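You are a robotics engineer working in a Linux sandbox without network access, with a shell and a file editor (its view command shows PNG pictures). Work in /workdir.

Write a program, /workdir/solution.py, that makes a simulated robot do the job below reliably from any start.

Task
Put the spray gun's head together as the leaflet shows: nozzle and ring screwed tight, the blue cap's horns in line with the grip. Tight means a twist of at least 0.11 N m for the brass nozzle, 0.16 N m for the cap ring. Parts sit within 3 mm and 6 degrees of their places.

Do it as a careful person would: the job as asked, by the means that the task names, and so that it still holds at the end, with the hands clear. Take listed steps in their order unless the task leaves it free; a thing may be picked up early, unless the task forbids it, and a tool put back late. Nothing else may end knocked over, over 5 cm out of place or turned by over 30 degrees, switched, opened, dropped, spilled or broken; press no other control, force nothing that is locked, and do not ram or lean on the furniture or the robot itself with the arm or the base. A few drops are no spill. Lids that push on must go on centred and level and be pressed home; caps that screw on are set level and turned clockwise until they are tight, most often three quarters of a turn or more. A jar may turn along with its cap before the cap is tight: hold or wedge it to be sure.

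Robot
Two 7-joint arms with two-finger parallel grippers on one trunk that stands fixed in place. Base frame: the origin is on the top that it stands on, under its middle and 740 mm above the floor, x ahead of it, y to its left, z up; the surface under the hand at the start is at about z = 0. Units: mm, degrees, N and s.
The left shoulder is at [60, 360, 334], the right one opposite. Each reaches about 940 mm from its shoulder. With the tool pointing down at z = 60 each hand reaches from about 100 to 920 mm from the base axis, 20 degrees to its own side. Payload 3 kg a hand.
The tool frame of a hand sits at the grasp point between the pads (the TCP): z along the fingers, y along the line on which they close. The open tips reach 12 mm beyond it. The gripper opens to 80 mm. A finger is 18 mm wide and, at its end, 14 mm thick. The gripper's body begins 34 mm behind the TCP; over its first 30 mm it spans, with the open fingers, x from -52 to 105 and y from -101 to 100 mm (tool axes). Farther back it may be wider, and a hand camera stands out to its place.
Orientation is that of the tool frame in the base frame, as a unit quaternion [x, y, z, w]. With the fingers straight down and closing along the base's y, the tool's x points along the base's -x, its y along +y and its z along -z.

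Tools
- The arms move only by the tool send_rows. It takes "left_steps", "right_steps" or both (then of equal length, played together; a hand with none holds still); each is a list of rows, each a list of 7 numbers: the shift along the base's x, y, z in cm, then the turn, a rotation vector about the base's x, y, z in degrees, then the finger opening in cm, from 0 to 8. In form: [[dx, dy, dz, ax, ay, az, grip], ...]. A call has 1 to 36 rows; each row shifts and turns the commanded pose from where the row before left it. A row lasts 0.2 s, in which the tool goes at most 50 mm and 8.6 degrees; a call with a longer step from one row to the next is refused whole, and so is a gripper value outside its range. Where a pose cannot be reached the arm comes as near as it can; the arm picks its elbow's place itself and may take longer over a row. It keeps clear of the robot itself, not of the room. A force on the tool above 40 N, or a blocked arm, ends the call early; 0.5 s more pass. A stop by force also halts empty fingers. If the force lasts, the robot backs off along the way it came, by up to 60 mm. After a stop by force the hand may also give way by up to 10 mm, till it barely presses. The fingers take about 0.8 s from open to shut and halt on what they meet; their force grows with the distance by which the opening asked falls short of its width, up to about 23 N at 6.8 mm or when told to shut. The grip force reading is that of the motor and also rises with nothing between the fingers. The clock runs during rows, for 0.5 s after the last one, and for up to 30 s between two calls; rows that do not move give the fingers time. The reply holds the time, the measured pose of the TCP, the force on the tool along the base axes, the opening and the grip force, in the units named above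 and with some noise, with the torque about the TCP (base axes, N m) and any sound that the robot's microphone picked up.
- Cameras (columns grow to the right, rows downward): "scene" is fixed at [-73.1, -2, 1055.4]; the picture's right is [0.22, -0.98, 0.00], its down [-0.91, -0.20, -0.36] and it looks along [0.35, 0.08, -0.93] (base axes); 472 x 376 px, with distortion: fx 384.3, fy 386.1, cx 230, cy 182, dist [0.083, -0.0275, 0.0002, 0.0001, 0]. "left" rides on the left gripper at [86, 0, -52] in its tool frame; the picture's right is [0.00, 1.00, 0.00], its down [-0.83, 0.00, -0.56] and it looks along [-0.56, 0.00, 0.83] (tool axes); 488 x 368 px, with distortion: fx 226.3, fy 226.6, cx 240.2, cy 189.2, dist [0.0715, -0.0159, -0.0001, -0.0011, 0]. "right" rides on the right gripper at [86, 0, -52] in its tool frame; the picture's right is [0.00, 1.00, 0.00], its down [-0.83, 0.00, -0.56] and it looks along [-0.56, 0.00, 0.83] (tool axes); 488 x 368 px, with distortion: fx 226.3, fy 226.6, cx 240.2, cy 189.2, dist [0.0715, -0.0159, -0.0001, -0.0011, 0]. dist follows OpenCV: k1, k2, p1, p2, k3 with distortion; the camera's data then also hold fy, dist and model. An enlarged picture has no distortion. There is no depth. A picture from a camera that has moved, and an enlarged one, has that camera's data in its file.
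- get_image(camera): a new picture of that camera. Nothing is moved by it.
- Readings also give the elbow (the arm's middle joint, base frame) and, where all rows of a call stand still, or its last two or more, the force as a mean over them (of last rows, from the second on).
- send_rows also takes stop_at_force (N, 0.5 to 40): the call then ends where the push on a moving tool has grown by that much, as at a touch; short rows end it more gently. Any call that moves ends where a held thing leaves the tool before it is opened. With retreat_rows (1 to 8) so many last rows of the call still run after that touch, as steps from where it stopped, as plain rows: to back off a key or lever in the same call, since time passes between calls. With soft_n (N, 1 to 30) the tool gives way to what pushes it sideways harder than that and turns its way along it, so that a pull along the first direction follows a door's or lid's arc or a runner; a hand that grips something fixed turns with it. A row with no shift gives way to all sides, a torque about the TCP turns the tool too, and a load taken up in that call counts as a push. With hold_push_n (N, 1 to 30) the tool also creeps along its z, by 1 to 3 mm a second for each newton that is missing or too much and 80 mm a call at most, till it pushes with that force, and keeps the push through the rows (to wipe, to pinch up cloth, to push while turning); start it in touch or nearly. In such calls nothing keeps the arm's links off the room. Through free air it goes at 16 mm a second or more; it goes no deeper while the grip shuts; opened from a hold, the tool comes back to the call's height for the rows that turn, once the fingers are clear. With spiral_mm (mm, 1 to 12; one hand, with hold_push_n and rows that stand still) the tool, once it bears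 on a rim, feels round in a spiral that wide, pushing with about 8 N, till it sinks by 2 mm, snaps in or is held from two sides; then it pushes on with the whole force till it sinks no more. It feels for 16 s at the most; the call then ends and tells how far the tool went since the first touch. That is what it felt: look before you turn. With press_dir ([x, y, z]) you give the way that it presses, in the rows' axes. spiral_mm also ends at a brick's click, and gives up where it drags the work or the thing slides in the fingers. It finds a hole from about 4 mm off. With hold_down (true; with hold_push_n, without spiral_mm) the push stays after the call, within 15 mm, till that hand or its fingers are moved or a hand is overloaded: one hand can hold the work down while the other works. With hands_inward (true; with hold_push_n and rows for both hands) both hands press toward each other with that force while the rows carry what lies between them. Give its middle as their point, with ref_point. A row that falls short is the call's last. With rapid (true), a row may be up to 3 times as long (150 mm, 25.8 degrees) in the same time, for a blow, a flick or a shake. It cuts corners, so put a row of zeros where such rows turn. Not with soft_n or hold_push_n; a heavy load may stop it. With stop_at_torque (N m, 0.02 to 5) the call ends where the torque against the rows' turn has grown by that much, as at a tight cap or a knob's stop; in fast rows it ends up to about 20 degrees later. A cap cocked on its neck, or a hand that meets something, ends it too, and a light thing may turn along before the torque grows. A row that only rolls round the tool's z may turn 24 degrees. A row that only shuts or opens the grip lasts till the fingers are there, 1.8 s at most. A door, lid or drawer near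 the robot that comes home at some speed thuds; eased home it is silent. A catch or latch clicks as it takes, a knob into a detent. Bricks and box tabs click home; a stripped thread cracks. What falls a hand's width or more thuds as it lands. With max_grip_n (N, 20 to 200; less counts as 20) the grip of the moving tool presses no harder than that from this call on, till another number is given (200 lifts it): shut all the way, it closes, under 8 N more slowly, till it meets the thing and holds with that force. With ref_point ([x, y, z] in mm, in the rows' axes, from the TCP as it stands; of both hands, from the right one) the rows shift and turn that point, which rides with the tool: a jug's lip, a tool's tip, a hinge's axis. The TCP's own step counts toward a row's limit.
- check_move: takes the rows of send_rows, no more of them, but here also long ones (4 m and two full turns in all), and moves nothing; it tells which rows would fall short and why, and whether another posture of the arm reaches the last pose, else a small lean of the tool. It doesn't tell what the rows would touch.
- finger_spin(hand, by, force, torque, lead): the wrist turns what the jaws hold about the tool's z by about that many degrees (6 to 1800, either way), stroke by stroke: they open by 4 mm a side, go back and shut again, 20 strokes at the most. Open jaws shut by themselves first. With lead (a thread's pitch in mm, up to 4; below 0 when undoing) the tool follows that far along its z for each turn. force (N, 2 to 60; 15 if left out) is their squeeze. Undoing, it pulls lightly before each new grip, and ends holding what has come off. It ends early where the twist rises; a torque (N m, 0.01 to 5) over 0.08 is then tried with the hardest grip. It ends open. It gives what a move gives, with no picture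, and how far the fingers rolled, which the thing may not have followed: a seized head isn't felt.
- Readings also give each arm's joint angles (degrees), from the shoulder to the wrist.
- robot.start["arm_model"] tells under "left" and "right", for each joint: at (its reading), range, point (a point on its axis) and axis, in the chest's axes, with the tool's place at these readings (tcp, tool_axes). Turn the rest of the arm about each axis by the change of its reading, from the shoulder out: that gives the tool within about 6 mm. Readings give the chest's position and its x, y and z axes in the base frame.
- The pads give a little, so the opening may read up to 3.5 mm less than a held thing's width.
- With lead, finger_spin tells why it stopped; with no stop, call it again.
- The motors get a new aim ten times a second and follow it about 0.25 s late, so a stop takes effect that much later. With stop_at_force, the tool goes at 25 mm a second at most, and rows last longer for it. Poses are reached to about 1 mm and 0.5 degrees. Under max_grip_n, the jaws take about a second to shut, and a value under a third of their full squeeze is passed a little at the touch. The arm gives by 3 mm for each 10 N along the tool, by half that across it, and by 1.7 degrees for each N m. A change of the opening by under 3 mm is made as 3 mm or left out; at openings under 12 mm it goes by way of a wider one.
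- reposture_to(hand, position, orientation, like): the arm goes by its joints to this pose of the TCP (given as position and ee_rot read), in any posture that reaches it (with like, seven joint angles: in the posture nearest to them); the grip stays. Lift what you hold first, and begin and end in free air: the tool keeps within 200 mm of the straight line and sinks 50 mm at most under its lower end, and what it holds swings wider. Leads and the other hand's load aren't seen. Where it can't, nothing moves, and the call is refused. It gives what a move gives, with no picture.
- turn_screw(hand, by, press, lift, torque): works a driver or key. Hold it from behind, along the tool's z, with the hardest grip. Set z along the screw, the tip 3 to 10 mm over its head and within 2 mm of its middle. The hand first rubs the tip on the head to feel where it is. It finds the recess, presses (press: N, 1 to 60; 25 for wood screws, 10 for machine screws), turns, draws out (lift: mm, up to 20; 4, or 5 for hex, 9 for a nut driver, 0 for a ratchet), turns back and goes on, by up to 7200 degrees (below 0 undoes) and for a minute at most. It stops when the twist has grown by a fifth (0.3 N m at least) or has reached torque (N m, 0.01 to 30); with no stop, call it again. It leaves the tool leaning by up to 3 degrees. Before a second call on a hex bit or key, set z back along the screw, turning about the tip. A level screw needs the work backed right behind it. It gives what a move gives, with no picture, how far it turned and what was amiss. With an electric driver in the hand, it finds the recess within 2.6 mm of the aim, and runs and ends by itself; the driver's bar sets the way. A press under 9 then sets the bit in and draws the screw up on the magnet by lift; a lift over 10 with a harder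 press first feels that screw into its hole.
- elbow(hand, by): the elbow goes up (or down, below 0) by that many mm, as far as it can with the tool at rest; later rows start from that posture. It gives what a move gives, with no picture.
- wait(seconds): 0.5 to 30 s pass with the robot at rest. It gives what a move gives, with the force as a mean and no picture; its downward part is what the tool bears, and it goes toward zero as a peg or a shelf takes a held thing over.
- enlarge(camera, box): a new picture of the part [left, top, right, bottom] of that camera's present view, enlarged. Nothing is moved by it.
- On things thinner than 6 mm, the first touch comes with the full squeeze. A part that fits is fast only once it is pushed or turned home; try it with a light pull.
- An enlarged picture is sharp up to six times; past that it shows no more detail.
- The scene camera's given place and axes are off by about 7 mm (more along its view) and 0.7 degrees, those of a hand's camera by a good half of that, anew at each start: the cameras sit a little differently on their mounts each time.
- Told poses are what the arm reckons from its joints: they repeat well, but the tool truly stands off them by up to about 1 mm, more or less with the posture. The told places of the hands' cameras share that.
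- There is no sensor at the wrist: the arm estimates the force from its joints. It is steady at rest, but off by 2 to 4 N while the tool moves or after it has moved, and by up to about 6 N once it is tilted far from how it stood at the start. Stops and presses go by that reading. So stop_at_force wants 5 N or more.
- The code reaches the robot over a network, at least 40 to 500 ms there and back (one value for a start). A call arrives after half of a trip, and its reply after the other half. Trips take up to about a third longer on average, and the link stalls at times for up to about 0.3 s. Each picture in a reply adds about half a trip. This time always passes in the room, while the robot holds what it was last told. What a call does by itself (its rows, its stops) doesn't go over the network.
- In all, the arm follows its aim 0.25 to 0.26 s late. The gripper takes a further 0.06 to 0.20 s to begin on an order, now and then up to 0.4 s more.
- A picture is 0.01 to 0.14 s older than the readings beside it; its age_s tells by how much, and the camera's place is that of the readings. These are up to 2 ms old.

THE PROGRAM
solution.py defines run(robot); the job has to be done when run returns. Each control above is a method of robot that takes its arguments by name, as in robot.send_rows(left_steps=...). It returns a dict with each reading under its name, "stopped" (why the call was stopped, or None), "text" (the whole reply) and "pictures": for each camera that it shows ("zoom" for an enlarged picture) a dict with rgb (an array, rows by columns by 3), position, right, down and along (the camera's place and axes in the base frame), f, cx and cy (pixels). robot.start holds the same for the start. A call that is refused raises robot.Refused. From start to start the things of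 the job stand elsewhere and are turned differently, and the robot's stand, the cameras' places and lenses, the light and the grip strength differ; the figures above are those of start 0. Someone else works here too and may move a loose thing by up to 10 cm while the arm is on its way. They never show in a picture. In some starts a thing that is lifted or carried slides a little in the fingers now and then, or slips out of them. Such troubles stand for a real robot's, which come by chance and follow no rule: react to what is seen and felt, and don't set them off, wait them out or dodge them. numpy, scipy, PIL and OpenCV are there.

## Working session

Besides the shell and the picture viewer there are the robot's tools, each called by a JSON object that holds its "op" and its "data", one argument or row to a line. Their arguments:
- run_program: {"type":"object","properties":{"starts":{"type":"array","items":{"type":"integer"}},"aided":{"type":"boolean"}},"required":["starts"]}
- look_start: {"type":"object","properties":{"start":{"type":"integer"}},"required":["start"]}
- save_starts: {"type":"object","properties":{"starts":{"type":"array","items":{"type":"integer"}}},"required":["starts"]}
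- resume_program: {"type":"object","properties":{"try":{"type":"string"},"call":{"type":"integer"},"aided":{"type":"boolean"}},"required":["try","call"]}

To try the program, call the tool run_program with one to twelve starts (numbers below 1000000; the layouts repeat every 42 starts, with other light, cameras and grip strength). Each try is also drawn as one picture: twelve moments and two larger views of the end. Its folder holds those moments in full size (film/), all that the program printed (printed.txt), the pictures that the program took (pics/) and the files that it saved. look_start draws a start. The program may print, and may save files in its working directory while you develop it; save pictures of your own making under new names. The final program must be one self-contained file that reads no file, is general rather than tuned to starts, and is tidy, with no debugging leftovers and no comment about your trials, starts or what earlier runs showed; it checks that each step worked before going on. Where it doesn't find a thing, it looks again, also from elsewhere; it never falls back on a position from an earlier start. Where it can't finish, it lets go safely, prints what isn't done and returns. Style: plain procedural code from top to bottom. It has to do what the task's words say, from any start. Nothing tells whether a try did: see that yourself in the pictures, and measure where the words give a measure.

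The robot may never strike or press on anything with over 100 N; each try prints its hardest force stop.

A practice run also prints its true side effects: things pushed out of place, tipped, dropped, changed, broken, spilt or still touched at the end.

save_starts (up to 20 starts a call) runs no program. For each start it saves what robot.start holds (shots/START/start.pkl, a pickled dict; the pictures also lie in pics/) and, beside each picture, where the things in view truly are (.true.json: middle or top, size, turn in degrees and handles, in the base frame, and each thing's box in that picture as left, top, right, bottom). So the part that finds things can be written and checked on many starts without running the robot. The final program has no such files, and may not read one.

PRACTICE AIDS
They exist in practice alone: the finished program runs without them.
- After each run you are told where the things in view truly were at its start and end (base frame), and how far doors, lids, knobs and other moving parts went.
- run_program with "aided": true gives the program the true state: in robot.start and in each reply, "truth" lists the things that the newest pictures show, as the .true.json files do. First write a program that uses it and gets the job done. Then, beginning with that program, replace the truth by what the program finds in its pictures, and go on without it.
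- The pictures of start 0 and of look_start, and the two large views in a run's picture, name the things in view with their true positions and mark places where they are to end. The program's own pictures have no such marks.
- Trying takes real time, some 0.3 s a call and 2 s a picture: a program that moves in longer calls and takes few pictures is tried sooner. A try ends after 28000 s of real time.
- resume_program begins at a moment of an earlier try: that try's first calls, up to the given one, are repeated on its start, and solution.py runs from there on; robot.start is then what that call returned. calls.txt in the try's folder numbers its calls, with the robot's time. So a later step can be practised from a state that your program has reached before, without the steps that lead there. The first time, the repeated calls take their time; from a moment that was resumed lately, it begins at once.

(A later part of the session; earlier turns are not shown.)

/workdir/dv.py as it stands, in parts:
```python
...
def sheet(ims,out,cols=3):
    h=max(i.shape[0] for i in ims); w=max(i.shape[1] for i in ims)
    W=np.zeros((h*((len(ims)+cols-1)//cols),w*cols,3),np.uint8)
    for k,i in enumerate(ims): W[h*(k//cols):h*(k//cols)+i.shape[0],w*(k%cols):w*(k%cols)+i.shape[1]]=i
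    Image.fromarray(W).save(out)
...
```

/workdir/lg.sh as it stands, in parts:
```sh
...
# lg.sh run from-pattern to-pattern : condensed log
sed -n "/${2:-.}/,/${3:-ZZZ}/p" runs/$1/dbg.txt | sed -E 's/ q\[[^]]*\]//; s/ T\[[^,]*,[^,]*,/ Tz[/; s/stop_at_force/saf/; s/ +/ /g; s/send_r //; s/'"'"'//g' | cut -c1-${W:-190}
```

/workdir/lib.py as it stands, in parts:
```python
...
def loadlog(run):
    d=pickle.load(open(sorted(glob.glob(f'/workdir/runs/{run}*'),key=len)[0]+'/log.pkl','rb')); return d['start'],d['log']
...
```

View /workdir/runs/026_start1/film.png

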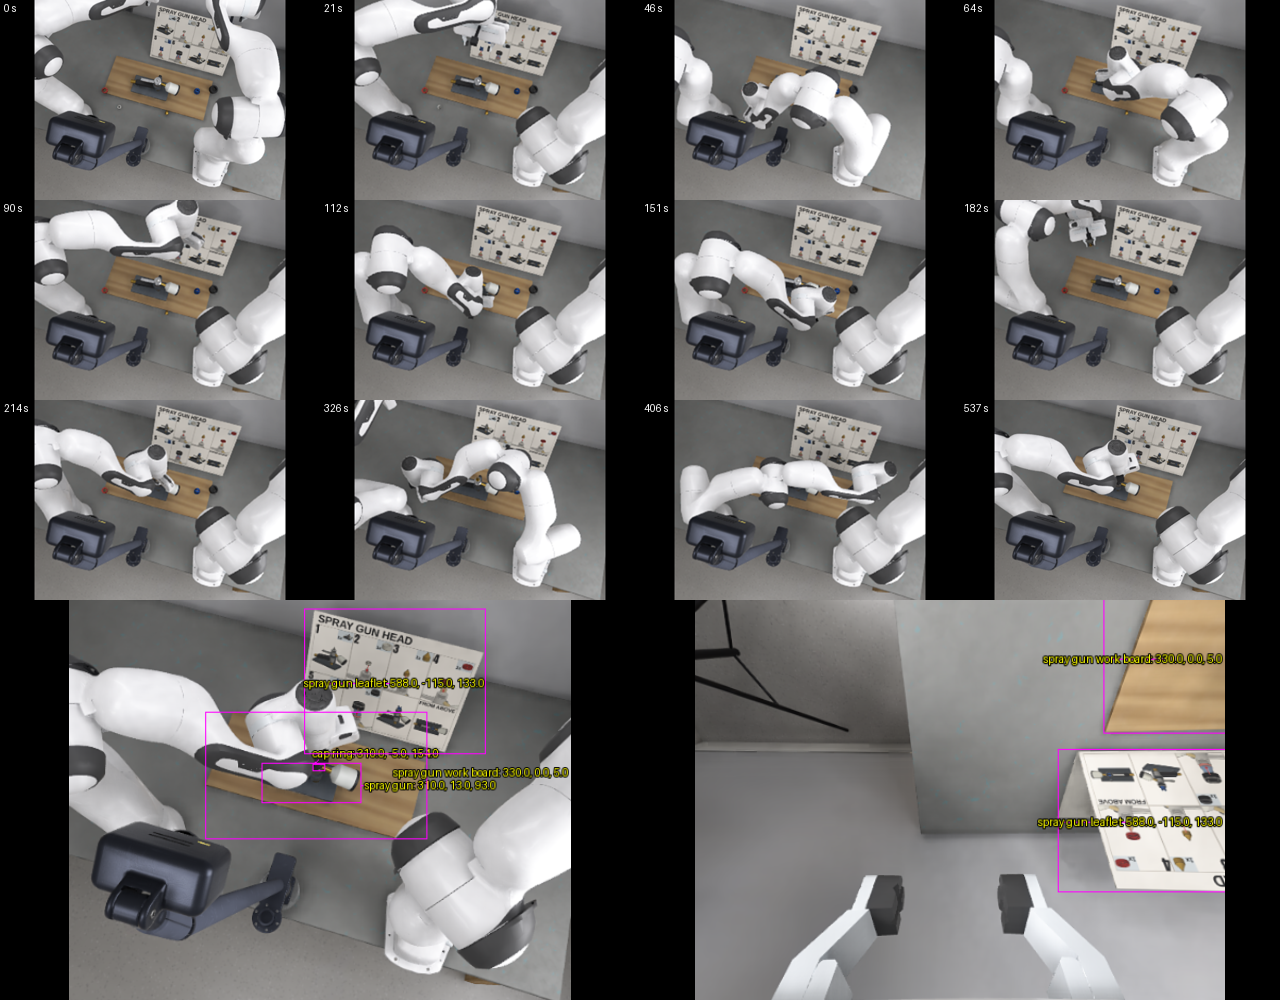

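```bash
cd /workdir && for s in 0 1 3 7; do echo "== $s"; grep -E "Beginning|HORN|NO ROUTE|REFUSED|GRIP|finger|on gun|calls" runs/026_start$s/dbg.txt | sed -E 's/ q\[[^]]*\]//; s/ +/ /g; s/'"'"'//g; s/p\[[^]]*\] F\[[^]]*\]//' | cut -c1-200; done
```

```text
== 0
GRIP seal right True [127.1 201.6 14. ] [-0. 0. -1.] [-1. 0. 0.] [ 0. 0. 12.5] 0.7
 on gun seal [-0.1 -0.4 0.6] [ 0.4 -2.1 -0. ] 0.71
GRIP nozzle left False [ 258.1 -149.2 25.1] [ 0.2 -0.1 -1. ] [ 0.6 0.8 -0. ] [-6.6 0. 8.2] 4.3
GRIP nozzle left True [ 219.5 -111.9 21.9] [ 0. 0. -1.] [-0.7 0.7 0. ] [ 0. 0. 12.8] 0.7
 on gun nozzle [ 0.4 0.1 11.8] [ 0. -1.3 -0. ] 0.73
 [88] 206.8 finger l {by: 1800, force: 15, torque: 0.13, lead: 1.0}  T[-0.17, 0.07, -0.01] w29.3/0.0 the twist at the wrist rose to the torque asked for [fingers rolled: 1124.0, strokes: 8, stopped: t
 on gun nozzle [0. 0. 9.3] [ 0.1 1.2 -0. ] 0.71
 [94] 226.5 finger l {by: 60, force: 15, torque: 0.18, lead: 1.0}  T[0.02, 0.04, -0.14] w29.3/0.0 the twist at the wrist rose to the torque asked for [fingers rolled: 42.0, strokes: 2, stopped: the tw
 on gun nozzle [0.1 0.1 9.4] [ 0.3 1.2 -0. ] 0.73
The baffle: it is not where it was seen. Beginning again.
GRIP baffle right True [267.2 343.2 22. ] [ 0. -0. -1.] [-0.7 -0.7 -0. ] [ 0. 0. 13.] 1.0
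 on gun baffle [ 0.9 0. -0.3] [0.2 0.2 0. ] 0.77
GRIP cap right True [348.7 -98.7 25.8] [-0. -0. -1.] [ 0. 1. -0.] [ 0. 0. 16.8] 0.0
 on gun cap [ 0.4 -0. 8.9] [-0. 0.6 1.4] 0.79
GRIP ring right True [122.3 -19.1 21. ] [-0.1 0.1 -1. ] [-0.5 -0.9 -0. ] [ 1.4 0. 20.7] 4.8
 on gun ring [ 0.1 0. -1. ] [ 0.1 -0.5 -0. ] 0.62
 [182] 434.6 finger r {by: 1800, force: 15, torque: 0.19, lead: 1.5}  T[0.03, -0.09, 0.01] w64.6/0.1 [fingers rolled: 1000.0, strokes: 7]
 on gun ring [-0.3 0.5 -5. ] [-0.2 0. -0. ] 0.72
 [188] 464.9 finger r {by: 1800, force: 15, torque: 0.19, lead: 1.5}  T[-0.18, -0.45, 0.1] w64.2/0.0 the twist at the wrist rose to the torque asked for [fingers rolled: 64.0, strokes: 3, stopped: the
 on gun ring [-0.4 -0.2 -5.3] [ 0.1 -0.1 -0. ] 0.71
 [194] 484.0 finger r {by: 60, force: 15, torque: 0.27, lead: 1.5}  T[-0.12, 0.26, -0.18] w64.6/0.1 the twist at the wrist rose to the torque asked for [fingers rolled: 1.0, strokes: 2, stopped: the t
 on gun ring [-0.5 -0. -5.6] [ 0.2 0.1 -0. ] 0.7
 on gun cap [ 0.4 -0.7 9.3] [-1.3 0.2 0.5] 0.67
HORN 0.5003091206369987
calls 199 pics 55 real 534 cpu 56
== 1
GRIP seal right True [160.8 165.5 14. ] [ 0. 0. -1.] [-1. 0.3 -0. ] [ 0. 0. 12.5] 0.7
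 on gun seal [-0.1 -0.8 0.4] [-1.2 -2.6 -0. ] 0.65
The nozzle: it is not where it was seen. Beginning again.
GRIP nozzle left False [180.3 -15.4 15.5] [-0.3 -0. -1. ] [-0.2 1. 0. ] [5. 0. 9.1] 14.4
GRIP nozzle left False [150.6 -89.3 15.7] [-0.2 0.3 -0.9] [-0.9 -0.5 0. ] [-6.5 0. 9.1] 3.6
 [81] REFUSED reposture_to it found no way there; nothing moved
GRIP nozzle left True [510.9 213.1 12.9] [ 0. -0. -1.] [0.5 0.9 0. ] [ 0. 0. 12.8] 0.7
 on gun nozzle [ 0.6 -0.2 11.5] [-0.7 -1.5 0. ] 0.67
 [111] 290.6 finger l {by: 1800, force: 15, torque: 0.13, lead: 1.0}  T[-0.05, -0.35, -0.08] w29.3/0.2 the twist at the wrist rose to the torque asked for [fingers rolled: 1084.0, strokes: 8, stopped:
 on gun nozzle [-0.3 0. 9. ] [ 0.7 1.6 -0. ] 0.69
 [117] 308.9 finger l {by: 60, force: 15, torque: 0.18, lead: 1.0}  T[0.11, -0.21, -0.03] w29.3/0.0 the twist at the wrist rose to the torque asked for [fingers rolled: 2.0, strokes: 2, stopped: the t
 on gun nozzle [-0.2 0.1 9. ] [ 0.9 1.2 -0. ] 0.73
GRIP baffle right True [226. 271.4 21.3] [ 0. 0. -1.] [-0.9 -0.5 -0. ] [ 0. 0. 13.] 1.4
 on gun baffle [0.1 0.4 0.1] [-0.2 0.1 0. ] 0.76
GRIP cap left True [ 360.4 -210.1 25.7] [-0. -0. -1.] [ 0.5 0.9 -0. ] [ 0. 0. 16.8] 0.0
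 on gun cap [ 0.2 -0.2 8.6] [ 0.8 -0.1 173.6] 0.72
GRIP ring left True [ 394.5 -296.1 25.2] [ 0. 0.3 -1. ] [0.7 0.7 0.2] [ 0. 0. 19.8] 0.5
 on gun ring [-0.3 0. -0.9] [-0.6 0.1 -0. ] 0.71
 [189] 511.1 finger l {by: 1800, force: 15, torque: 0.19, lead: 1.5}  T[0.25, -0.19, -0.09] w64.9/0.1 the twist at the wrist rose to the torque asked for [fingers rolled: 1062.0, strokes: 8, stopped: 
 on gun ring [ 0.3 0.5 -5. ] [-0.7 0.1 -0. ] 0.69
 [195] 531.1 finger l {by: 60, force: 15, torque: 0.27, lead: 1.5}  T[-0.01, -0.2, -0.06] w66.7/0.1 the twist at the wrist rose to the torque asked for [fingers rolled: 1.0, strokes: 2, stopped: the t
 on gun ring [-0.1 0.5 -5.2] [-0.6 0.3 -0. ] 0.7
 on gun cap [ 0.3 -0.2 9.3] [ -0.7 -0.4 172.4] 0.62
HORN -7.618951436478255
calls 200 pics 58 real 582 cpu 72
== 3
GRIP seal right True [145.4 204.6 14.7] [ 0. -0. -1.] [ 0.3 1. -0. ] [-6. 0. 12.5] 2.8
 on gun seal [-0.2 -0.6 1.1] [-0.5 -2.3 -0. ] 0.63
GRIP nozzle left False [ 233.8 -252.5 19.4] [-0.1 0.3 -1. ] [-0.6 -0.8 -0.2] [-3.6 0. 11.2] 7.8
GRIP nozzle left True [ 235.8 -167.9 21.9] [ 0. -0. -1.] [0.9 0.5 0. ] [ 0. 0. 12.8] 0.7
 on gun nozzle [ 0.6 -0.1 11.7] [-0.7 -1.8 0. ] 0.7
 [116] 255.2 finger l {by: 1800, force: 15, torque: 0.13, lead: 1.0}  T[0.12, -0.04, -0.02] w29.4/0.0 the twist at the wrist rose to the torque asked for [fingers rolled: 1104.0, strokes: 8, stopped: 
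 on gun nozzle [-0.5 0.1 8.7] [0.3 1.4 0. ] 0.68
 [123] 274.6 finger l {by: 60, force: 15, torque: 0.18, lead: 1.0}  T[0.12, 0.17, -0.03] w29.2/0.1 the twist at the wrist rose to the torque asked for [fingers rolled: 2.0, strokes: 2, stopped: the tw
 on gun nozzle [-0.4 0.1 8.8] [0.2 1.3 0. ] 0.71
GRIP baffle right True [340. 246. 22.2] [ 0. -0. -1.] [-0.3 1. -0. ] [ 0. 0. 13.] 0.9
 on gun baffle [-0.3 0.1 -0.5] [-0.2 0.5 -0. ] 0.81
GRIP cap right True [150.4 -29.7 24.2] [ 0.3 0.1 -0.9] [-0.7 -0.7 -0.3] [ 1.3 0. 20.2] 4.4
 on gun cap [-0.7 -0.6 8.4] [-0.3 0.4 0.2] 0.69
 [176] REFUSED reposture_to it found no way there; nothing moved
 [177] REFUSED reposture_to it found no way there; nothing moved
 [178] REFUSED reposture_to it found no way there; nothing moved
 [179] REFUSED reposture_to it found no way there; nothing moved
The ring: no hand gets at it. Beginning again.
 [183] REFUSED reposture_to it found no way there; nothing moved
 [184] REFUSED reposture_to it found no way there; nothing moved
 [185] REFUSED reposture_to it found no way there; nothing moved
 [187] REFUSED reposture_to it found no way there; nothing moved
The ring: no hand gets at it. Beginning again.
 [191] REFUSED reposture_to it found no way there; nothing moved
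GRIP ring left True [ 290.7 -247.8 25.1] [ 0. 0.3 -1. ] [-0.9 0.3 0.1] [ 0. 0. 19.8] 0.5
The ring: the head does not show where it was. Beginning again.
GRIP ring left True [ 329.1 -163.1 28.9] [ 0. 0. -1.] [-0.3 -1. -0. ] [ 0. 0. 19.8] 0.4
The ring: the head does not show where it was. Beginning again.
GRIP ring left True [ 329. -161.6 29. ] [ 0. 0. -1.] [-0.3 -1. -0. ] [ 0. 0. 19.8] 0.4
 on gun ring [-0.1 0. -1. ] [-0.5 0.4 -0. ] 0.73
 [255] 585.7 finger l {by: 1800, force: 15, torque: 0.19, lead: 1.5}  T[0.03, 0.12, -0.04] w67.2/0.1 [fingers rolled: 980.0, strokes: 6]
 on gun ring [ 0. 0.2 -5. ] [-0.2 0.3 0. ] 0.7
 [261] 619.2 finger l {by: 1800, force: 15, torque: 0.19, lead: 1.5}  T[0.12, -0.08, 0.02] w67.5/0.0 the twist at the wrist rose to the torque asked for [fingers rolled: 87.0, strokes: 3, stopped: the
 on gun ring [ 0.6 0.4 -5.4] [-0. 0.3 -0. ] 0.74
 [267] 639.7 finger l {by: 60, force: 15, torque: 0.27, lead: 1.5}  T[-0.06, -0.03, 0.06] w64.4/0.0 the twist at the wrist rose to the torque asked for [fingers rolled: 1.0, strokes: 2, stopped: the t
 on gun ring [ 0.6 0.3 -5.4] [ 0.3 0.4 -0. ] 0.73
 on gun cap [-0. -0.3 9.5] [ -1.2 0. 180. ] 0.65
HORN -0.03470847353383988
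calls 272 pics 92 real 721 cpu 87
== 7
GRIP seal right True [250.5 215.3 23.2] [ 0. 0. -1.] [-1. 0.3 0. ] [ 0. 0. 12.5] 0.7
 on gun seal [-0.4 -0.4 1.3] [-0.6 -1.8 -0. ] 0.73
GRIP nozzle left False [229.3 -99.2 24. ] [ 0.3 0. -1. ] [-0.1 1. -0. ] [ 0. 12. 6.] 17.2
GRIP nozzle left False [150.6 -89.9 16.1] [-0. 0.4 -0.9] [-1. -0. 0.] [-6.4 0. 10. ] 2.7
GRIP nozzle left True [ 374.7 -215.9 21.8] [ 0. -0. -1.] [ 0.3 1. -0. ] [ 0. 0. 12.8] 0.8
 on gun nozzle [-0.1 -0. 12.1] [0.9 0.9 0. ] 0.68
 [104] 234.4 finger l {by: 1800, force: 15, torque: 0.13, lead: 1.0}  T[-0.16, 0.18, 0.09] w29.9/0.0 [fingers rolled: 950.0, strokes: 6]
 on gun nozzle [-0.1 0. 9.8] [ 1.5 0.3 -0. ] 0.81
 [110] 262.9 finger l {by: 1800, force: 15, torque: 0.13, lead: 1.0}  T[-0.19, 0.01, -0.09] w30.7/0.0 the twist at the wrist rose to the torque asked for [fingers rolled: 130.0, strokes: 3, stopped: t
 on gun nozzle [-0.2 -0.1 9.2] [-0.4 1.8 -0. ] 0.68
 [116] 280.8 finger l {by: 60, force: 15, torque: 0.18, lead: 1.0}  T[-0.12, 0.22, 0.12] w30.2/0.0 the twist at the wrist rose to the torque asked for [fingers rolled: 22.0, strokes: 2, stopped: the t
 on gun nozzle [-0.2 0. 9.1] [1.1 1.3 0. ] 0.71
The baffle: no hand gets at it. Beginning again.
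GRIP baffle left True [290.5 299.4 12.3] [-0. 0. -1.] [ 1. -0.3 -0. ] [-3. 0. 13.] 1.9
 [155] REFUSED reposture_to it found no way there; nothing moved
 [156] REFUSED reposture_to it found no way there; nothing moved
 [157] REFUSED reposture_to it found no way there; nothing moved
 on gun baffle [-0.4 0.2 0.2] [-0.1 -0.8 -0. ] 0.65
 [173] REFUSED reposture_to it found no way there; nothing moved
 [177] REFUSED reposture_to it found no way there; nothing moved
GRIP cap right False [ 303.3 -317.7 17.7] [-0.1 0.7 -0.7] [1. 0.1 0. ] [11.2 0. 14.3] 2.9
GRIP cap right True [ 453.7 -361.9 16.7] [-0. 0. -1.] [-0. -1. -0.] [ 0. 0. 16.8] 0.0
 on gun cap [ 0.3 -0.8 8.8] [-0. -0.2 -0.5] 0.82
GRIP ring right True [458.6 76.2 25.5] [-0.3 -0. -1. ] [-0. 1. 0.] [ 0. 0. 19.8] 0.5
 on gun ring [-0.5 -0.2 -0.6] [-0.5 -0.2 -0. ] 0.82
 [240] 543.2 finger r {by: 1800, force: 15, torque: 0.19, lead: 1.5}  T[0.27, -0.12, 0.03] w64.3/0.0 [hardest press of base, trunk or arm so far: 41 N, stops so far: 14, the hardest at 40 N, fingers r
 on gun ring [-0.2 -0.2 -5.1] [-1.1 0.2 -0. ] 0.69
 [246] 574.4 finger r {by: 1800, force: 15, torque: 0.19, lead: 1.5}  T[0.26, -0.22, -0.11] w64.2/0.1 the twist at the wrist rose to the torque asked for [hardest press of base, trunk or arm so far: 4
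 on gun ring [ 0.1 0.6 -5.2] [ 0.1 -0.4 0. ] 0.72
 [252] 593.4 finger r {by: 60, force: 15, torque: 0.27, lead: 1.5}  T[0.09, -0.01, 0.05] w67.0/0.1 the twist at the wrist rose to the torque asked for [hardest press of base, trunk or arm so far: 41 N
 on gun ring [ 0. 0.2 -5. ] [ 0. -0.3 0. ] 0.75
 on gun cap [ 0.1 -0.3 9. ] [-0.1 -1. -1.3] 0.69
HORN -1.2784577528536971
calls 257 pics 64 real 681 cpu 90
```

```bash
cd /workdir && grep -n "hardest" runs/026_start7/dbg.txt | head -3 | cut -c1-400; sed -n '/\[122\]/,/\[180\]/p' runs/026_start7/dbg.txt | sed -E 's/ T\[[^]]*\]//; s/ +/ /g; s/'"'"'//g; s/hardest press of base, trunk or arm so far/HP/' | cut -c1-260
```

```text
162:  [124] 294.4 repost r  p[210.8, -827.8, 388.0] F[-2.2, -0.9, 0.5] T[0.04, -0.29, -0.03] w46.7/0.0 q[-75, -12, 4, 123, -2, 69, -35] dq14 stopped (right hand): the force on the tool passed its limit at 40 N (the readings are from after the stop); the commanded pose is now the measured one ['the right wrist leant on something, up to 73 N', 'stops so far: 1, the hardest at 40 N', 'stopped (right 
163:  [125] 295.4 send_r r {'stop_at_force': 20} p[210.5, -826.8, 388.2] F[-0.9, -1.0, 0.4] T[-0.03, -0.11, -0.06] w46.7/0.1 q[-75, -12, 4, 123, -2, 69, -36] stopped in row 1 (right hand): the arm was blocked (hand on something outside); the commanded pose is now the measured one ['the right wrist leant on something, up to 40 N', 'hardest press of base, trunk or arm so far: 38 N', 'stops so far: 2
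164:  [126] 296.9 repost r  p[210.5, -826.4, 388.2] F[-0.8, -1.2, 0.9] T[0.02, -0.06, -0.11] w46.7/0.1 q[-75, -12, 4, 123, -2, 69, -36] dq38 stopped (right hand): the arm was blocked (hand on something outside); the commanded pose is now the measured one ['the right wrist leant on something, up to 38 N', 'hardest press of base, trunk or arm so far: 38 N', 'stops so far: 3, the hardest at 40 N', 's
 [122] 290.0 repost l p[-16.6, 793.5, 365.4] F[0.8, 1.5, 0.0] w30.2/0.1 q[-101, -20, 1, 135, 0, 65, -40] dq1 
 [123] 292.1 send_r r p[-16.5, -793.0, 365.0] F[0.6, -0.4, 1.1] w46.7/0.0 q[-101, -20, 1, 135, 0, 65, -40] 
 [124] 294.4 repost r p[210.8, -827.8, 388.0] F[-2.2, -0.9, 0.5] w46.7/0.0 q[-75, -12, 4, 123, -2, 69, -35] dq14 stopped (right hand): the force on the tool passed its limit at 40 N (the readings are from after the stop); the commanded pose is now the measured
 [125] 295.4 send_r r {stop_at_force: 20} p[210.5, -826.8, 388.2] F[-0.9, -1.0, 0.4] w46.7/0.1 q[-75, -12, 4, 123, -2, 69, -36] stopped in row 1 (right hand): the arm was blocked (hand on something outside); the commanded pose is now the measured one [the righ
 [126] 296.9 repost r p[210.5, -826.4, 388.2] F[-0.8, -1.2, 0.9] w46.7/0.1 q[-75, -12, 4, 123, -2, 69, -36] dq38 stopped (right hand): the arm was blocked (hand on something outside); the commanded pose is now the measured one [the right wrist leant on somethi
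 [127] 297.9 send_r r {stop_at_force: 20} p[209.3, -825.4, 391.0] F[-0.8, -1.4, 1.2] w46.7/0.2 q[-75, -12, 4, 123, -2, 70, -36] stopped in row 1 (right hand): the arm was blocked; the commanded pose is now the measured one [the right wrist leant on something, 
 [128] 300.4 repost l p[203.4, 756.1, 429.3] F[1.2, 1.7, -0.4] w30.2/0.0 q[-68, -25, -2, 130, -1, 75, -40] dq2 [the right wrist leant on something, up to 5 N, HP: 38 N, stops so far: 4, the hardest at 40 N]
 [129] 302.1 repost l p[359.2, 611.3, 490.8] F[-0.4, 0.7, 1.5] w30.2/0.1 q[-41, -30, 0, 125, 0, 85, -40] dq1 [the right wrist leant on something, up to 6 N, HP: 38 N, stops so far: 4, the hardest at 40 N]
 [130] 303.5 repost r p[209.7, -825.4, 390.9] F[-1.3, -2.3, 0.9] w46.7/0.2 q[-75, -12, 3, 123, -2, 70, -36] dq40 stopped (right hand): the arm was blocked (hand on something outside); the commanded pose is now the measured one [the right wrist leant on somethi
 [131] 304.5 send_r r {stop_at_force: 20} p[208.5, -823.7, 393.5] F[0.4, -1.3, 0.6] w46.7/0.0 q[-75, -12, 3, 122, -2, 71, -36] stopped in row 1 (right hand): the arm was blocked (hand on something outside); the commanded pose is now the measured one [the right
 [132] 306.6 repost r p[209.0, -823.6, 393.4] F[-1.9, -2.1, 0.9] w46.7/0.0 q[-74, -12, 3, 122, -2, 71, -37] dq72 stopped (right hand): the arm was blocked (hand on something outside); the commanded pose is now the measured one [the right wrist leant on somethi
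 [133] 307.6 send_r r {stop_at_force: 20} p[208.3, -822.8, 393.9] F[-1.2, -1.6, 0.4] w46.7/0.1 q[-74, -12, 3, 122, -2, 71, -37] stopped in row 1 (right hand): the arm was blocked (hand on something outside); the commanded pose is now the measured one [the righ
The baffle: no hand gets at it. Beginning again.
SNAP 133 307.6
 [134] 308.8 repost r p[210.6, -819.5, 394.7] F[0.1, -1.6, 0.0] w46.7/0.0 q[-74, -12, 3, 123, -2, 71, -37] dq34 stopped (right hand): the arm was blocked; the commanded pose is now the measured one [the right wrist leant on something, up to 20 N, HP: 41 N, sto
 [135] 309.8 send_r r {stop_at_force: 20} p[210.3, -819.2, 397.0] F[-0.1, -1.4, 0.3] w46.7/0.0 q[-74, -12, 3, 122, -2, 72, -37] stopped in row 1 (right hand): the arm was blocked; the commanded pose is now the measured one [the right wrist leant on something, 
 [136] 310.8 repost r p[213.6, -813.5, 398.8] F[-0.7, -0.3, 0.7] w46.7/0.1 q[-74, -13, 3, 123, -2, 72, -38] dq34 stopped (right hand): the arm was blocked; the commanded pose is now the measured one [the right wrist leant on something, up to 36 N, HP: 41 N, st
 [137] 311.8 send_r r {stop_at_force: 20} p[212.9, -813.2, 404.5] F[0.2, -0.1, 0.5] w46.7/0.1 q[-74, -13, 3, 122, -2, 73, -38] stopped in row 1 (right hand): the arm was blocked; the commanded pose is now the measured one [the right wrist leant on something, u
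 [138] 312.8 repost r p[215.0, -810.0, 404.6] F[-0.5, -1.4, 1.1] w46.7/0.0 q[-73, -14, 3, 122, -1, 73, -37] dq34 stopped (right hand): the arm was blocked (hand on something outside); the commanded pose is now the measured one [the right wrist leant on somethi
 [139] 313.8 send_r r {stop_at_force: 20} p[214.0, -807.9, 405.4] F[-0.7, -1.1, 1.2] w46.7/0.0 q[-73, -14, 3, 122, -2, 74, -37] stopped in row 1 (right hand): the arm was blocked (hand on something outside); the commanded pose is now the measured one [the righ
 [140] 315.4 repost r p[-17.1, -793.5, 364.8] F[0.4, -0.4, 0.6] w46.7/0.1 q[-101, -20, 1, 135, 0, 65, -40] dq1 [HP: 41 N, stops so far: 14, the hardest at 40 N]
 [141] 317.3 repost l p[409.7, 397.9, 415.5] F[1.0, 1.9, 0.3] w30.2/0.1 q[-7, -28, -2, 132, 5, 90, -10] dq0 [HP: 41 N, stops so far: 14, the hardest at 40 N]
 [142] 319.1 repost l p[325.3, 213.2, 357.3] F[-0.5, 2.5, 1.1] w30.2/0.0 q[25, -25, -4, 139, 10, 96, 21] dq0 [HP: 41 N, stops so far: 14, the hardest at 40 N]
 recognise baffle [288.8 297. 4.3] 1 [ 66. 63. 100.]
 recognise ring [455.7 75.4 15.9] 17 [75. 99. 98.]
 [146] 322.7 send_r l p[326.0, 212.9, 356.8] F[-0.9, 2.9, 0.0] w47.4/0.1 q[25, -25, -4, 139, 10, 96, 20] [HP: 41 N, stops so far: 14, the hardest at 40 N]
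 [147] 325.6 repost l p[558.1, 303.6, 248.3] F[0.8, 1.0, 1.3] w47.4/0.1 q[31, -6, -22, 141, -31, 36, 23] dq4 [HP: 41 N, stops so far: 14, the hardest at 40 N]
 [148] 327.7 repost l p[555.2, 249.6, 189.7] F[2.4, -1.0, -0.4] w47.4/0.0 q[40, 12, -44, 145, -72, -24, 25] dq4 [HP: 41 N, stops so far: 14, the hardest at 40 N]
 [149] 329.7 repost l p[288.0, 294.1, 63.7] F[1.1, 1.7, 1.4] w47.4/0.0 q[76, 22, -68, 160, -126, -18, 32] dq2 [HP: 41 N, stops so far: 14, the hardest at 40 N]
 recognise baffle [289.8 296.5 3.8] 1 [81. 74. 95.]
 board [0. 0.2] [0.9]
GRIP baffle left True [290.5 299.4 12.3] [-0. 0. -1.] [ 1. -0.3 -0. ] [-3. 0. 13.] 1.9
 [151] 331.5 send_r l p[290.8, 299.3, 62.1] F[0.6, 1.6, 0.3] w47.4/0.1 q[58, 18, -58, 161, -122, -18, 19] [HP: 41 N, stops so far: 14, the hardest at 40 N]
 [152] 334.0 send_r l {stop_at_force: 12} p[290.5, 299.7, 12.7] F[-0.3, 1.1, 0.6] w47.4/0.1 q[-1, 20, -3, 159, -121, -1, 12] [HP: 41 N, stops so far: 14, the hardest at 40 N]
 [153] 335.2 send_r l p[290.4, 299.7, 12.7] F[-0.4, 1.0, 0.6] w30.7/40.9 q[-1, 20, -3, 159, -121, -1, 12] [HP: 41 N, stops so far: 14, the hardest at 40 N]
 [154] 336.8 send_r l p[290.6, 299.6, 63.0] F[0.6, 2.7, -0.9] w30.7/41.0 q[62, 19, -63, 162, -117, -19, 14] [HP: 41 N, stops so far: 14, the hardest at 40 N]
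 held baffle [-3.2 0. 13.4] | [-3.9 0.1 13.6] ax[0.8 0.1] y-75 0.69 | [-4.2 0.1 13.8] ax[1.1 0.2] y-75 0.69
 [155] REFUSED reposture_to it found no way there; nothing moved
 [156] 339.6 send_r l {stop_at_force: 20} p[290.7, 299.8, 92.5] F[1.7, 1.6, -0.8] w30.7/40.9 q[79, 20, -79, 160, -128, -26, 27] [HP: 41 N, stops so far: 14, the hardest at 40 N]
 [156] REFUSED reposture_to it found no way there; nothing moved
 [157] 341.8 send_r l {stop_at_force: 20} p[290.5, 299.7, 122.8] F[0.6, 1.6, -0.3] w30.7/41.1 q[95, 20, -93, 158, -137, -30, 37] [HP: 41 N, stops so far: 14, the hardest at 40 N]
 [157] REFUSED reposture_to it found no way there; nothing moved
 [158] 343.9 send_r l {stop_at_force: 20} p[290.5, 299.4, 152.7] F[-0.4, 1.6, 0.3] w30.7/41.0 q[112, 16, -107, 156, -151, -33, 53] [HP: 41 N, stops so far: 14, the hardest at 40 N]
 [159] 346.2 repost l p[397.0, 132.8, 139.8] F[1.1, -0.6, -0.4] w30.7/40.9 q[97, 6, -76, 154, -97, -6, 14] dq5 [HP: 41 N, stops so far: 14, the hardest at 40 N]
 [160] 348.3 repost l p[423.5, 50.4, 184.8] F[-0.3, 0.9, 0.1] w30.7/41.2 q[80, -2, -42, 149, -52, 18, -14] dq3 [HP: 41 N, stops so far: 14, the hardest at 40 N]
 [161] 350.2 repost l p[309.6, -2.7, 234.3] F[0.2, 0.8, -1.0] w30.7/41.0 q[67, -10, -12, 146, -3, 44, -48] dq2 [HP: 41 N, stops so far: 14, the hardest at 40 N]
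 held baffle [-3.2 0. 13.4] | [-3.5 0.1 13.3] ax[-0.3 -0.3] y-75 0.53 | [-3.7 0.1 13.4] ax[-0.3 -0.6] y-75 0.53
 head [310.1 -5.5 148.1] [ 1. 0.7 -0.1] [ 0.1 -0.1 0.1 -0. 0. -0.1] [60.6 67.9 57.9]
 [163] 352.1 send_r l p[311.0, -1.9, 198.1] F[0.5, 2.7, -0.5] w30.7/41.1 q[67, -6, -12, 148, -2, 38, -49] [HP: 41 N, stops so far: 14, the hardest at 40 N]
 held baffle [-3.2 0. 13.4] | [-3.2 0. 13.1] ax[-1.2 -0.3] y-75 0.68 | [-3.2 0. 13.1] ax[-1.3 -0.4] y-75 0.65
 head [310. -5.8 148.2] [-0.1 -0.3 0. ] [ 0.2 -0.1 0.1 0. -0. 0.2] [66.3 67.4 71.9]
 [165] 353.5 send_r l p[311.1, -2.2, 198.5] F[0.8, 1.7, 0.6] w30.7/40.9 q[67, -6, -12, 148, 0, 38, -50] [HP: 41 N, stops so far: 14, the hardest at 40 N]
 [166] 355.3 send_r l {stop_at_force: 6} p[311.0, -2.1, 181.0] F[0.2, 0.5, 0.3] w30.7/40.5 q[67, -4, -12, 149, 0, 34, -51] stopped in row 6 (left hand): the force on the tool changed by as much as was asked; the commanded pose now lies on the rows line, as far
 [167] 356.4 wait l {seconds: 0.5} p[310.9, -2.1, 181.0] F[0.1, 0.4, 0.3] w30.7/40.9 q[67, -4, -12, 149, 0, 34, -51] [HP: 41 N, stops so far: 14, the hardest at 40 N]
LEVEL baffle [-0. 0.3 19.8]
 [168] 362.8 send_r l {hold_push_n: 5, spiral_mm: 2} p[309.8, -1.9, 161.6] F[1.1, 2.1, -0.7] w30.7/41.0 q[66, -1, -11, 150, 2, 30, -52] stopped in row 4 (left hand): it sank and bears again, or is held from two sides; the commanded pose is now the measured one
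 [169] 363.8 wait l {seconds: 0.5} p[309.8, -1.9, 161.6] F[0.9, 1.8, -0.8] w30.7/40.9 q[66, -1, -11, 150, 2, 30, -52] [HP: 41 N, stops so far: 14, the hardest at 40 N]
LEVEL baffle [-1.1 0.5 0.4]
 [170] 364.8 send_r l p[309.8, -1.9, 161.5] F[0.5, 2.0, -0.9] w41.8/0.1 q[66, -1, -11, 150, 2, 30, -52] [HP: 41 N, stops so far: 14, the hardest at 40 N]
SNAP 170 364.8
 [171] 365.9 send_r l p[309.6, -1.7, 203.8] F[-0.6, -0.2, -0.2] w41.8/0.1 q[66, -7, -11, 148, 0, 38, -50] [HP: 41 N, stops so far: 14, the hardest at 40 N]
 head [310. -6.1 148.1] [-0. -0.3 -0.1] [-0. -0.1 0.1 0. -0. -0.2] [63.8 63.1 69.1]
 on gun baffle [-0.4 0.2 0.2] [-0.1 -0.8 -0. ] 0.65
SNAP 172 365.9
 TRUTH air baffle [309.0, -5.0, 154.0] yaw -143.0 tilt 0 [149.0, 158.0]
SNAP 172 365.9
 [173] 369.2 repost l p[334.1, -175.0, 198.4] F[0.2, 1.6, 1.8] w41.8/0.0 q[64, 21, 1, 110, -8, 56, -95] dq2 [HP: 41 N, stops so far: 14, the hardest at 40 N]
 [173] REFUSED reposture_to it found no way there; nothing moved
 [174] 371.2 send_r l {stop_at_force: 20} p[334.7, -174.8, 229.2] F[-0.5, 1.5, -0.2] w41.8/0.1 q[63, 18, 1, 108, -8, 59, -96] [HP: 41 N, stops so far: 14, the hardest at 40 N]
 [175] 373.4 repost r p[300.7, -672.2, 457.2] F[-0.4, -0.6, 1.5] w46.7/0.1 q[-53, -30, 0, 130, 0, 80, -40] dq0 [HP: 41 N, stops so far: 14, the hardest at 40 N]
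 [176] 375.5 repost r p[381.9, -387.5, 538.0] F[-0.8, -2.2, 0.7] w46.7/0.1 q[-4, -40, 0, 125, 0, 95, -40] dq1 [HP: 41 N, stops so far: 14, the hardest at 40 N]
 [177] 377.3 repost l p[340.5, -275.4, 160.2] F[1.3, 1.3, -0.1] w41.8/0.0 q[69, 44, -1, 77, -9, 71, -140] dq3 [HP: 41 N, stops so far: 14, the hardest at 40 N]
 [177] REFUSED reposture_to it found no way there; nothing moved
 [178] 379.3 send_r l {stop_at_force: 20} p[340.1, -275.2, 191.0] F[1.0, 2.0, -0.7] w41.8/0.0 q[69, 42, -1, 76, -9, 74, -140] [HP: 41 N, stops so far: 14, the hardest at 40 N]
 [179] 381.2 repost l p[596.2, 44.6, 338.7] F[0.4, 2.0, -0.8] w41.8/0.1 q[33, 18, 0, 92, -6, 78, -107] dq0 [HP: 41 N, stops so far: 14, the hardest at 40 N]
 [180] 383.0 repost l p[572.3, 405.9, 442.2] F[-0.5, 1.4, 1.6] w41.8/0.0 q[3, -6, -6, 109, -4, 81, -73] dq6 [HP: 41 N, stops so far: 14, the hardest at 40 N]
```

View /workdir/runs/026_start7/film.png

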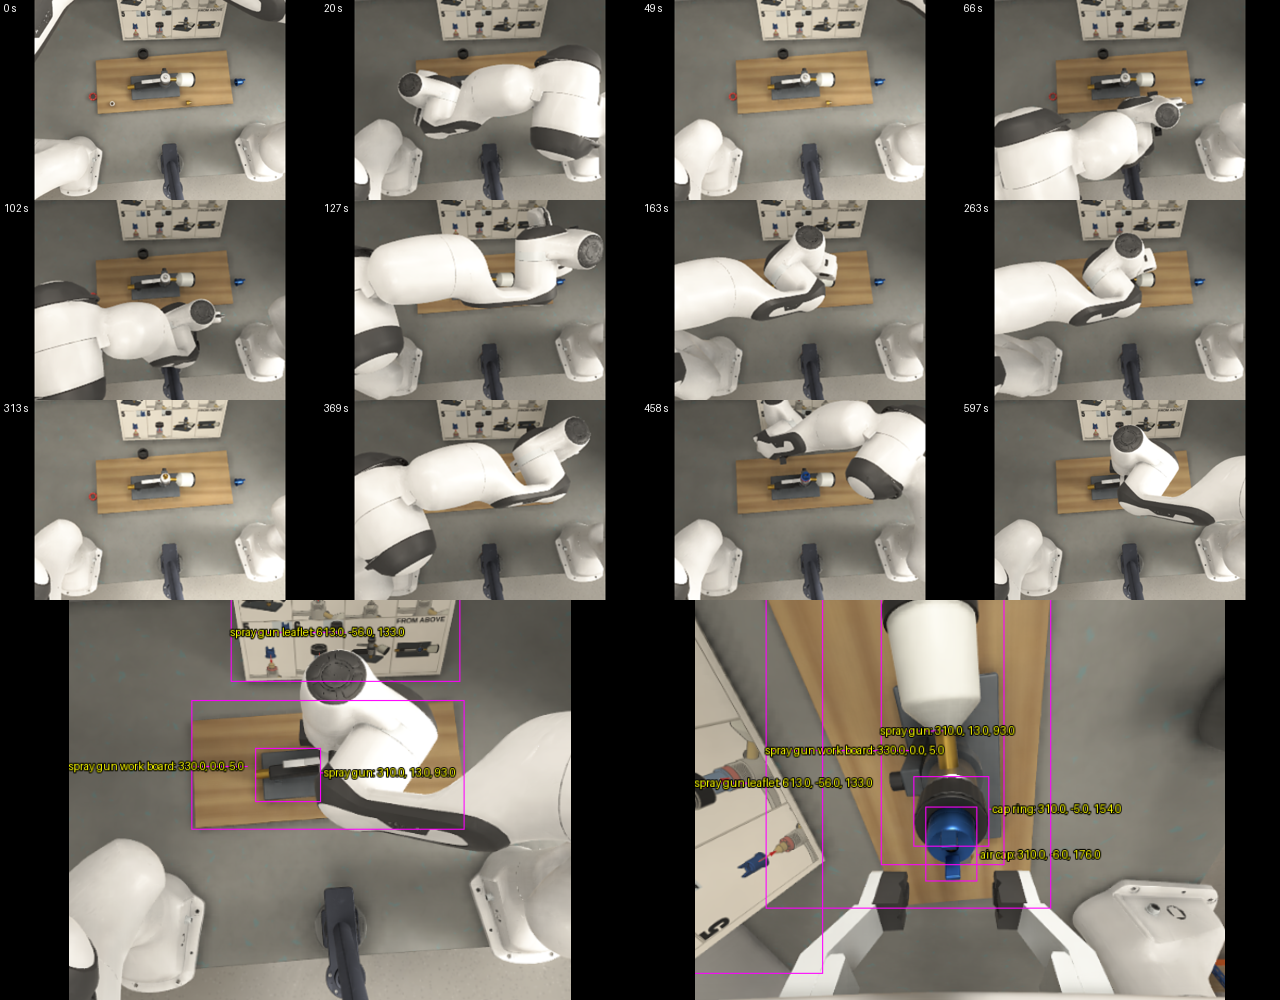

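```bash
cd /workdir && ls runs/026_start7/ runs/026_start7/film | head -40; grep -n "repost r" runs/026_start7/dbg.txt | head -20 | sed -E 's/ T\[[^]]*\]//; s/ F\[[^]]*\]//' | cut -c1-140; ls shots | head -50 | tr '\n' ' '; ls shots/7 shots/7/pics
```

```text
runs/026_start7/:
calls.txt
dbg.txt
film
film.png
log.pkl
pics
printed.txt
solution.py

runs/026_start7/film:
00_0s.png
01_20s.png
02_49s.png
03_66s.png
04_102s.png
05_127s.png
06_163s.png
07_263s.png
08_313s.png
09_369s.png
10_458s.png
11_597s.png
5:  [9] 6.5 repost r  p[332.6, -4.0, 440.6] w80.0/0.1 q[39, -6, 3, 109, 21, 101, 42] dq2  
16:  [21] 20.1 repost r  p[251.5, 215.8, 72.6] w33.1/0.1 q[68, 33, 3, 114, -3, 33, -1] dq1  
25:  [28] 29.2 repost r  p[310.1, -5.1, 228.9] w17.8/40.9 q[54, -11, 0, 148, 0, 43, 34] dq0  
46:  [40] 48.5 repost r  p[499.8, -302.7, 342.1] w28.8/0.1 q[7, -18, 1, 137, 0, 62, -2] dq0  
47:  [41] 50.8 repost r  p[359.6, -612.0, 490.4] w28.8/0.0 q[-40, -30, 0, 125, 0, 85, -40] dq0  
72:  [61] 101.7 repost r  p[205.1, -756.4, 428.7] w28.8/0.0 q[-68, -25, -2, 130, -1, 75, -39] dq3  
73:  [62] 103.4 repost r  p[-16.0, -793.1, 365.0] w28.8/0.0 q[-101, -20, 1, 135, 0, 65, -40] dq1  
162:  [124] 294.4 repost r  p[210.8, -827.8, 388.0] w46.7/0.0 q[-75, -12, 4, 123, -2, 69, -35] dq14 stopped (right hand): the force on the t
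164:  [126] 296.9 repost r  p[210.5, -826.4, 388.2] w46.7/0.1 q[-75, -12, 4, 123, -2, 69, -36] dq38 stopped (right hand): the arm was blocke
168:  [130] 303.5 repost r  p[209.7, -825.4, 390.9] w46.7/0.2 q[-75, -12, 3, 123, -2, 70, -36] dq40 stopped (right hand): the arm was blocke
170:  [132] 306.6 repost r  p[209.0, -823.6, 393.4] w46.7/0.0 q[-74, -12, 3, 122, -2, 71, -37] dq72 stopped (right hand): the arm was blocke
174:  [134] 308.8 repost r  p[210.6, -819.5, 394.7] w46.7/0.0 q[-74, -12, 3, 123, -2, 71, -37] dq34 stopped (right hand): the arm was blocke
176:  [136] 310.8 repost r  p[213.6, -813.5, 398.8] w46.7/0.1 q[-74, -13, 3, 123, -2, 72, -38] dq34 stopped (right hand): the arm was blocke
178:  [138] 312.8 repost r  p[215.0, -810.0, 404.6] w46.7/0.0 q[-73, -14, 3, 122, -1, 73, -37] dq34 stopped (right hand): the arm was blocke
180:  [140] 315.4 repost r  p[-17.1, -793.5, 364.8] w46.7/0.1 q[-101, -20, 1, 135, 0, 65, -40] dq1  ['hardest press of base, trunk or arm so
229:  [175] 373.4 repost r  p[300.7, -672.2, 457.2] w46.7/0.1 q[-53, -30, 0, 130, 0, 80, -40] dq0  ['hardest press of base, trunk or arm so 
230:  [176] 375.5 repost r  p[381.9, -387.5, 538.0] w46.7/0.1 q[-4, -40, 0, 125, 0, 95, -40] dq1  ['hardest press of base, trunk or arm so f
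238:  [183] 388.0 repost r  p[435.2, -338.4, 276.7] w40.8/0.0 q[-2, -14, -9, 144, 31, 74, -17] dq1  ['hardest press of base, trunk or arm so
239:  [184] 389.4 repost r  p[306.4, -353.9, 51.2] w40.8/0.1 q[-1, 11, -17, 164, 63, 52, 6] dq2  ['hardest press of base, trunk or arm so fa
249:  [191] 406.8 repost r  p[412.6, -353.9, 118.6] w26.1/40.8 q[-13, 4, 3, 151, 35, 53, -108] dq2  ['hardest press of base, trunk or arm so
0 1 10 11 12 13 14 15 16 17 18 19 2 20 21 22 23 24 25 26 27 28 29 3 30 31 32 33 34 35 36 37 38 39 4 40 41 42 43 44 45 5 6 7 8 9 shots/7:
pics
start.pkl

shots/7/pics:
000_left.json
000_left.png
000_left.true.json
000_right.json
000_right.png
000_right.true.json
000_scene.json
000_scene.png
000_scene.true.json
```

```bash
cd /workdir && cat dv.py; python3 - <<'E'
from lib import *
st,log=loadlog('026_start7')
ims=[st['pictures'][c]['rgb'] for c in('left','right')]
for l in log:
    if 'dist' in l['pic']: print(l['n'],l['camera'],l['by'],l['pic']['position'],np.round(l['pic']['along'],2)); ims.append(l['pic']['rgb'])
sheet(ims,'pics/s1.png',3)
print(st.keys()); print(st['text'][:1500])
E
```

```text
import pickle, numpy as np, cv2
from PIL import Image
def load(run): return pickle.load(open(f'runs/{run}/log.pkl','rb'))
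def proj(pic,P):
    d=np.asarray(P,float)-pic['position']; z=d@pic['along']; x=d@pic['right']/z; y=d@pic['down']/z
    k=1
    if 'dist' in pic: r2=x*x+y*y; k=1+pic['dist'][0]*r2+pic['dist'][1]*r2*r2
    return np.stack([pic['cx']+pic['f']*x*k,pic['cy']+pic.get('fy',pic['f'])*y*k],-1)
def grid(im,pic,o,a,b,ra,rb,step,s=1):
    for i in np.arange(ra[0],ra[1]+1,step):
        p=proj(pic,[o+a*i+b*t for t in np.linspace(rb[0],rb[1],20)])*s
        cv2.polylines(im,[np.int32(p*16)],False,(255,0,0) if i==0 else (0,160,255),1,cv2.LINE_AA,4)
    for j in np.arange(rb[0],rb[1]+1,step):
        p=proj(pic,[o+a*t+b*j for t in np.linspace(ra[0],ra[1],20)])*s
        cv2.polylines(im,[np.int32(p*16)],False,(255,0,0) if j==0 else (0,160,255),1,cv2.LINE_AA,4)
def sheet(ims,out,cols=3):
    h=max(i.shape[0] for i in ims); w=max(i.shape[1] for i in ims)
    W=np.zeros((h*((len(ims)+cols-1)//cols),w*cols,3),np.uint8)
    for k,i in enumerate(ims): W[h*(k//cols):h*(k//cols)+i.shape[0],w*(k%cols):w*(k%cols)+i.shape[1]]=i
    Image.fromarray(W).save(out)
def ray(pic,uv):
    x=(uv[0]-pic['cx'])/pic['f']; y=(uv[1]-pic['cy'])/pic.get('fy',pic['f'])
    if 'dist' in pic:
        x0,y0=x,y
        for _ in range(10):
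            r2=x*x+y*y;k=1+pic['dist'][0]*r2+pic['dist'][1]*r2*r2; x,y=x0/k,y0/k
    return pic['along']+x*pic['right']+y*pic['down']
def onplane(pic,uv,ax,val):
    d=ray(pic,uv); return (pic['position']+d*(val-pic['position'][ax])/d[ax]).round(1)
def line(im,pic,a,b,c=(255,0,255),s=1):
    P=np.linspace(a,b,12)
    if ((P-pic['position'])@pic['along']).min()<5: return
    p=(proj(pic,P)+.5)*s-.5
    if abs(p).max()<1e4: cv2.polylines(im,[np.int32(p*16)],False,c,1,cv2.LINE_AA,4)
def box(im,pic,lo,hi,c=(255,0,255),s=1):
    import itertools
    V=list(itertools.product(*zip(lo,hi)))
    for a in V:
        for b in V:
            if a<b and sum(x!=y for x,y in zip(a,b))==1: line(im,pic,np.array(a,float),np.array(b,float),c,s)
def circ(im,pic,c0,ax,r,c=(0,255,0),s=1):
    ax=np.array(ax,float);ax/=np.linalg.norm(ax); u=np.cross(ax,[.3,.5,.8]);u/=np.linalg.norm(u);v=np.cross(ax,u)
    t=np.linspace(0,2*np.pi,48); P=np.array(c0)+r*(np.outer(np.cos(t),u)+np.outer(np.sin(t),v))
    if ((P-pic['position'])@pic['along']).min()<5: return
    p=(proj(pic,P)+.5)*s-.5
    if abs(p).max()<1e4: cv2.polylines(im,[np.int32(p*16)],False,c,1,cv2.LINE_AA,4)
def tri(obs):
    A=np.zeros((3,3));b=np.zeros(3)
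    for pic,uv in obs:
        d=ray(pic,uv);d/=np.linalg.norm(d);M=np.eye(3)-np.outer(d,d);A+=M;b+=M@pic['position']
    return np.linalg.solve(A,b).round(1)
2 left run [396.3 253.1 487.9] [ 0.56  0.   -0.83]
3 right run [ 468.2 -134.4  402.1] [ 0.56  0.   -0.83]
10 right job [286.5  -3.8 528. ] [ 0.04 -0.   -1.  ]
143 left locate [279.3 212.7 446.8] [ 0.04 -0.   -1.  ]
dict_keys(['stopped', 'text', 't', 'left_position', 'left_ee_rot', 'left_contact_force', 'left_wrist_torque', 'left_width', 'left_finger_force', 'left_joint angles', 'left_elbow', 'right_position', 'right_ee_rot', 'right_contact_force', 'right_wrist_torque', 'right_width', 'right_finger_force', 'right_joint angles', 'right_elbow', 'chest position', 'chest axes', 'truth', 'pictures', 'arm_model'])
t: 0.0
left_position: [482.8, 253.9, 436.1]
left_ee_rot: [0.0, 1.0, 0.0, -0.001]
left_contact_force: [0.0, 0.0, 0.0]
left_wrist_torque: [0.0, 0.0, 0.0]
left_width: 80.0
left_finger_force: 0.0
left_joint angles: [8.3, -22.5, 4.9, 126.7, 1.9, 75.9, 12.4]
left_elbow: [13.9, 360.0, 656.9]
right_position: [553.4, -133.6, 351.9]
right_ee_rot: [0.0, 1.0, 0.0, 0.0]
right_contact_force: [0.0, 0.0, 0.0]
right_wrist_torque: [0.0, 0.0, 0.0]
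right_width: 80.0
right_finger_force: 0.1
right_joint angles: [20.1, -1.7, 4.5, 117.5, 0.1, 64.1, 24.5]
right_elbow: [126.0, -329.0, 652.0]
chest position: [0.1, -0.0, 334.1]
chest axes: [[1.0, 0.0, 0.0], [0.0, 1.0, 0.0], [0.0, 0.0, 1.0]]
```

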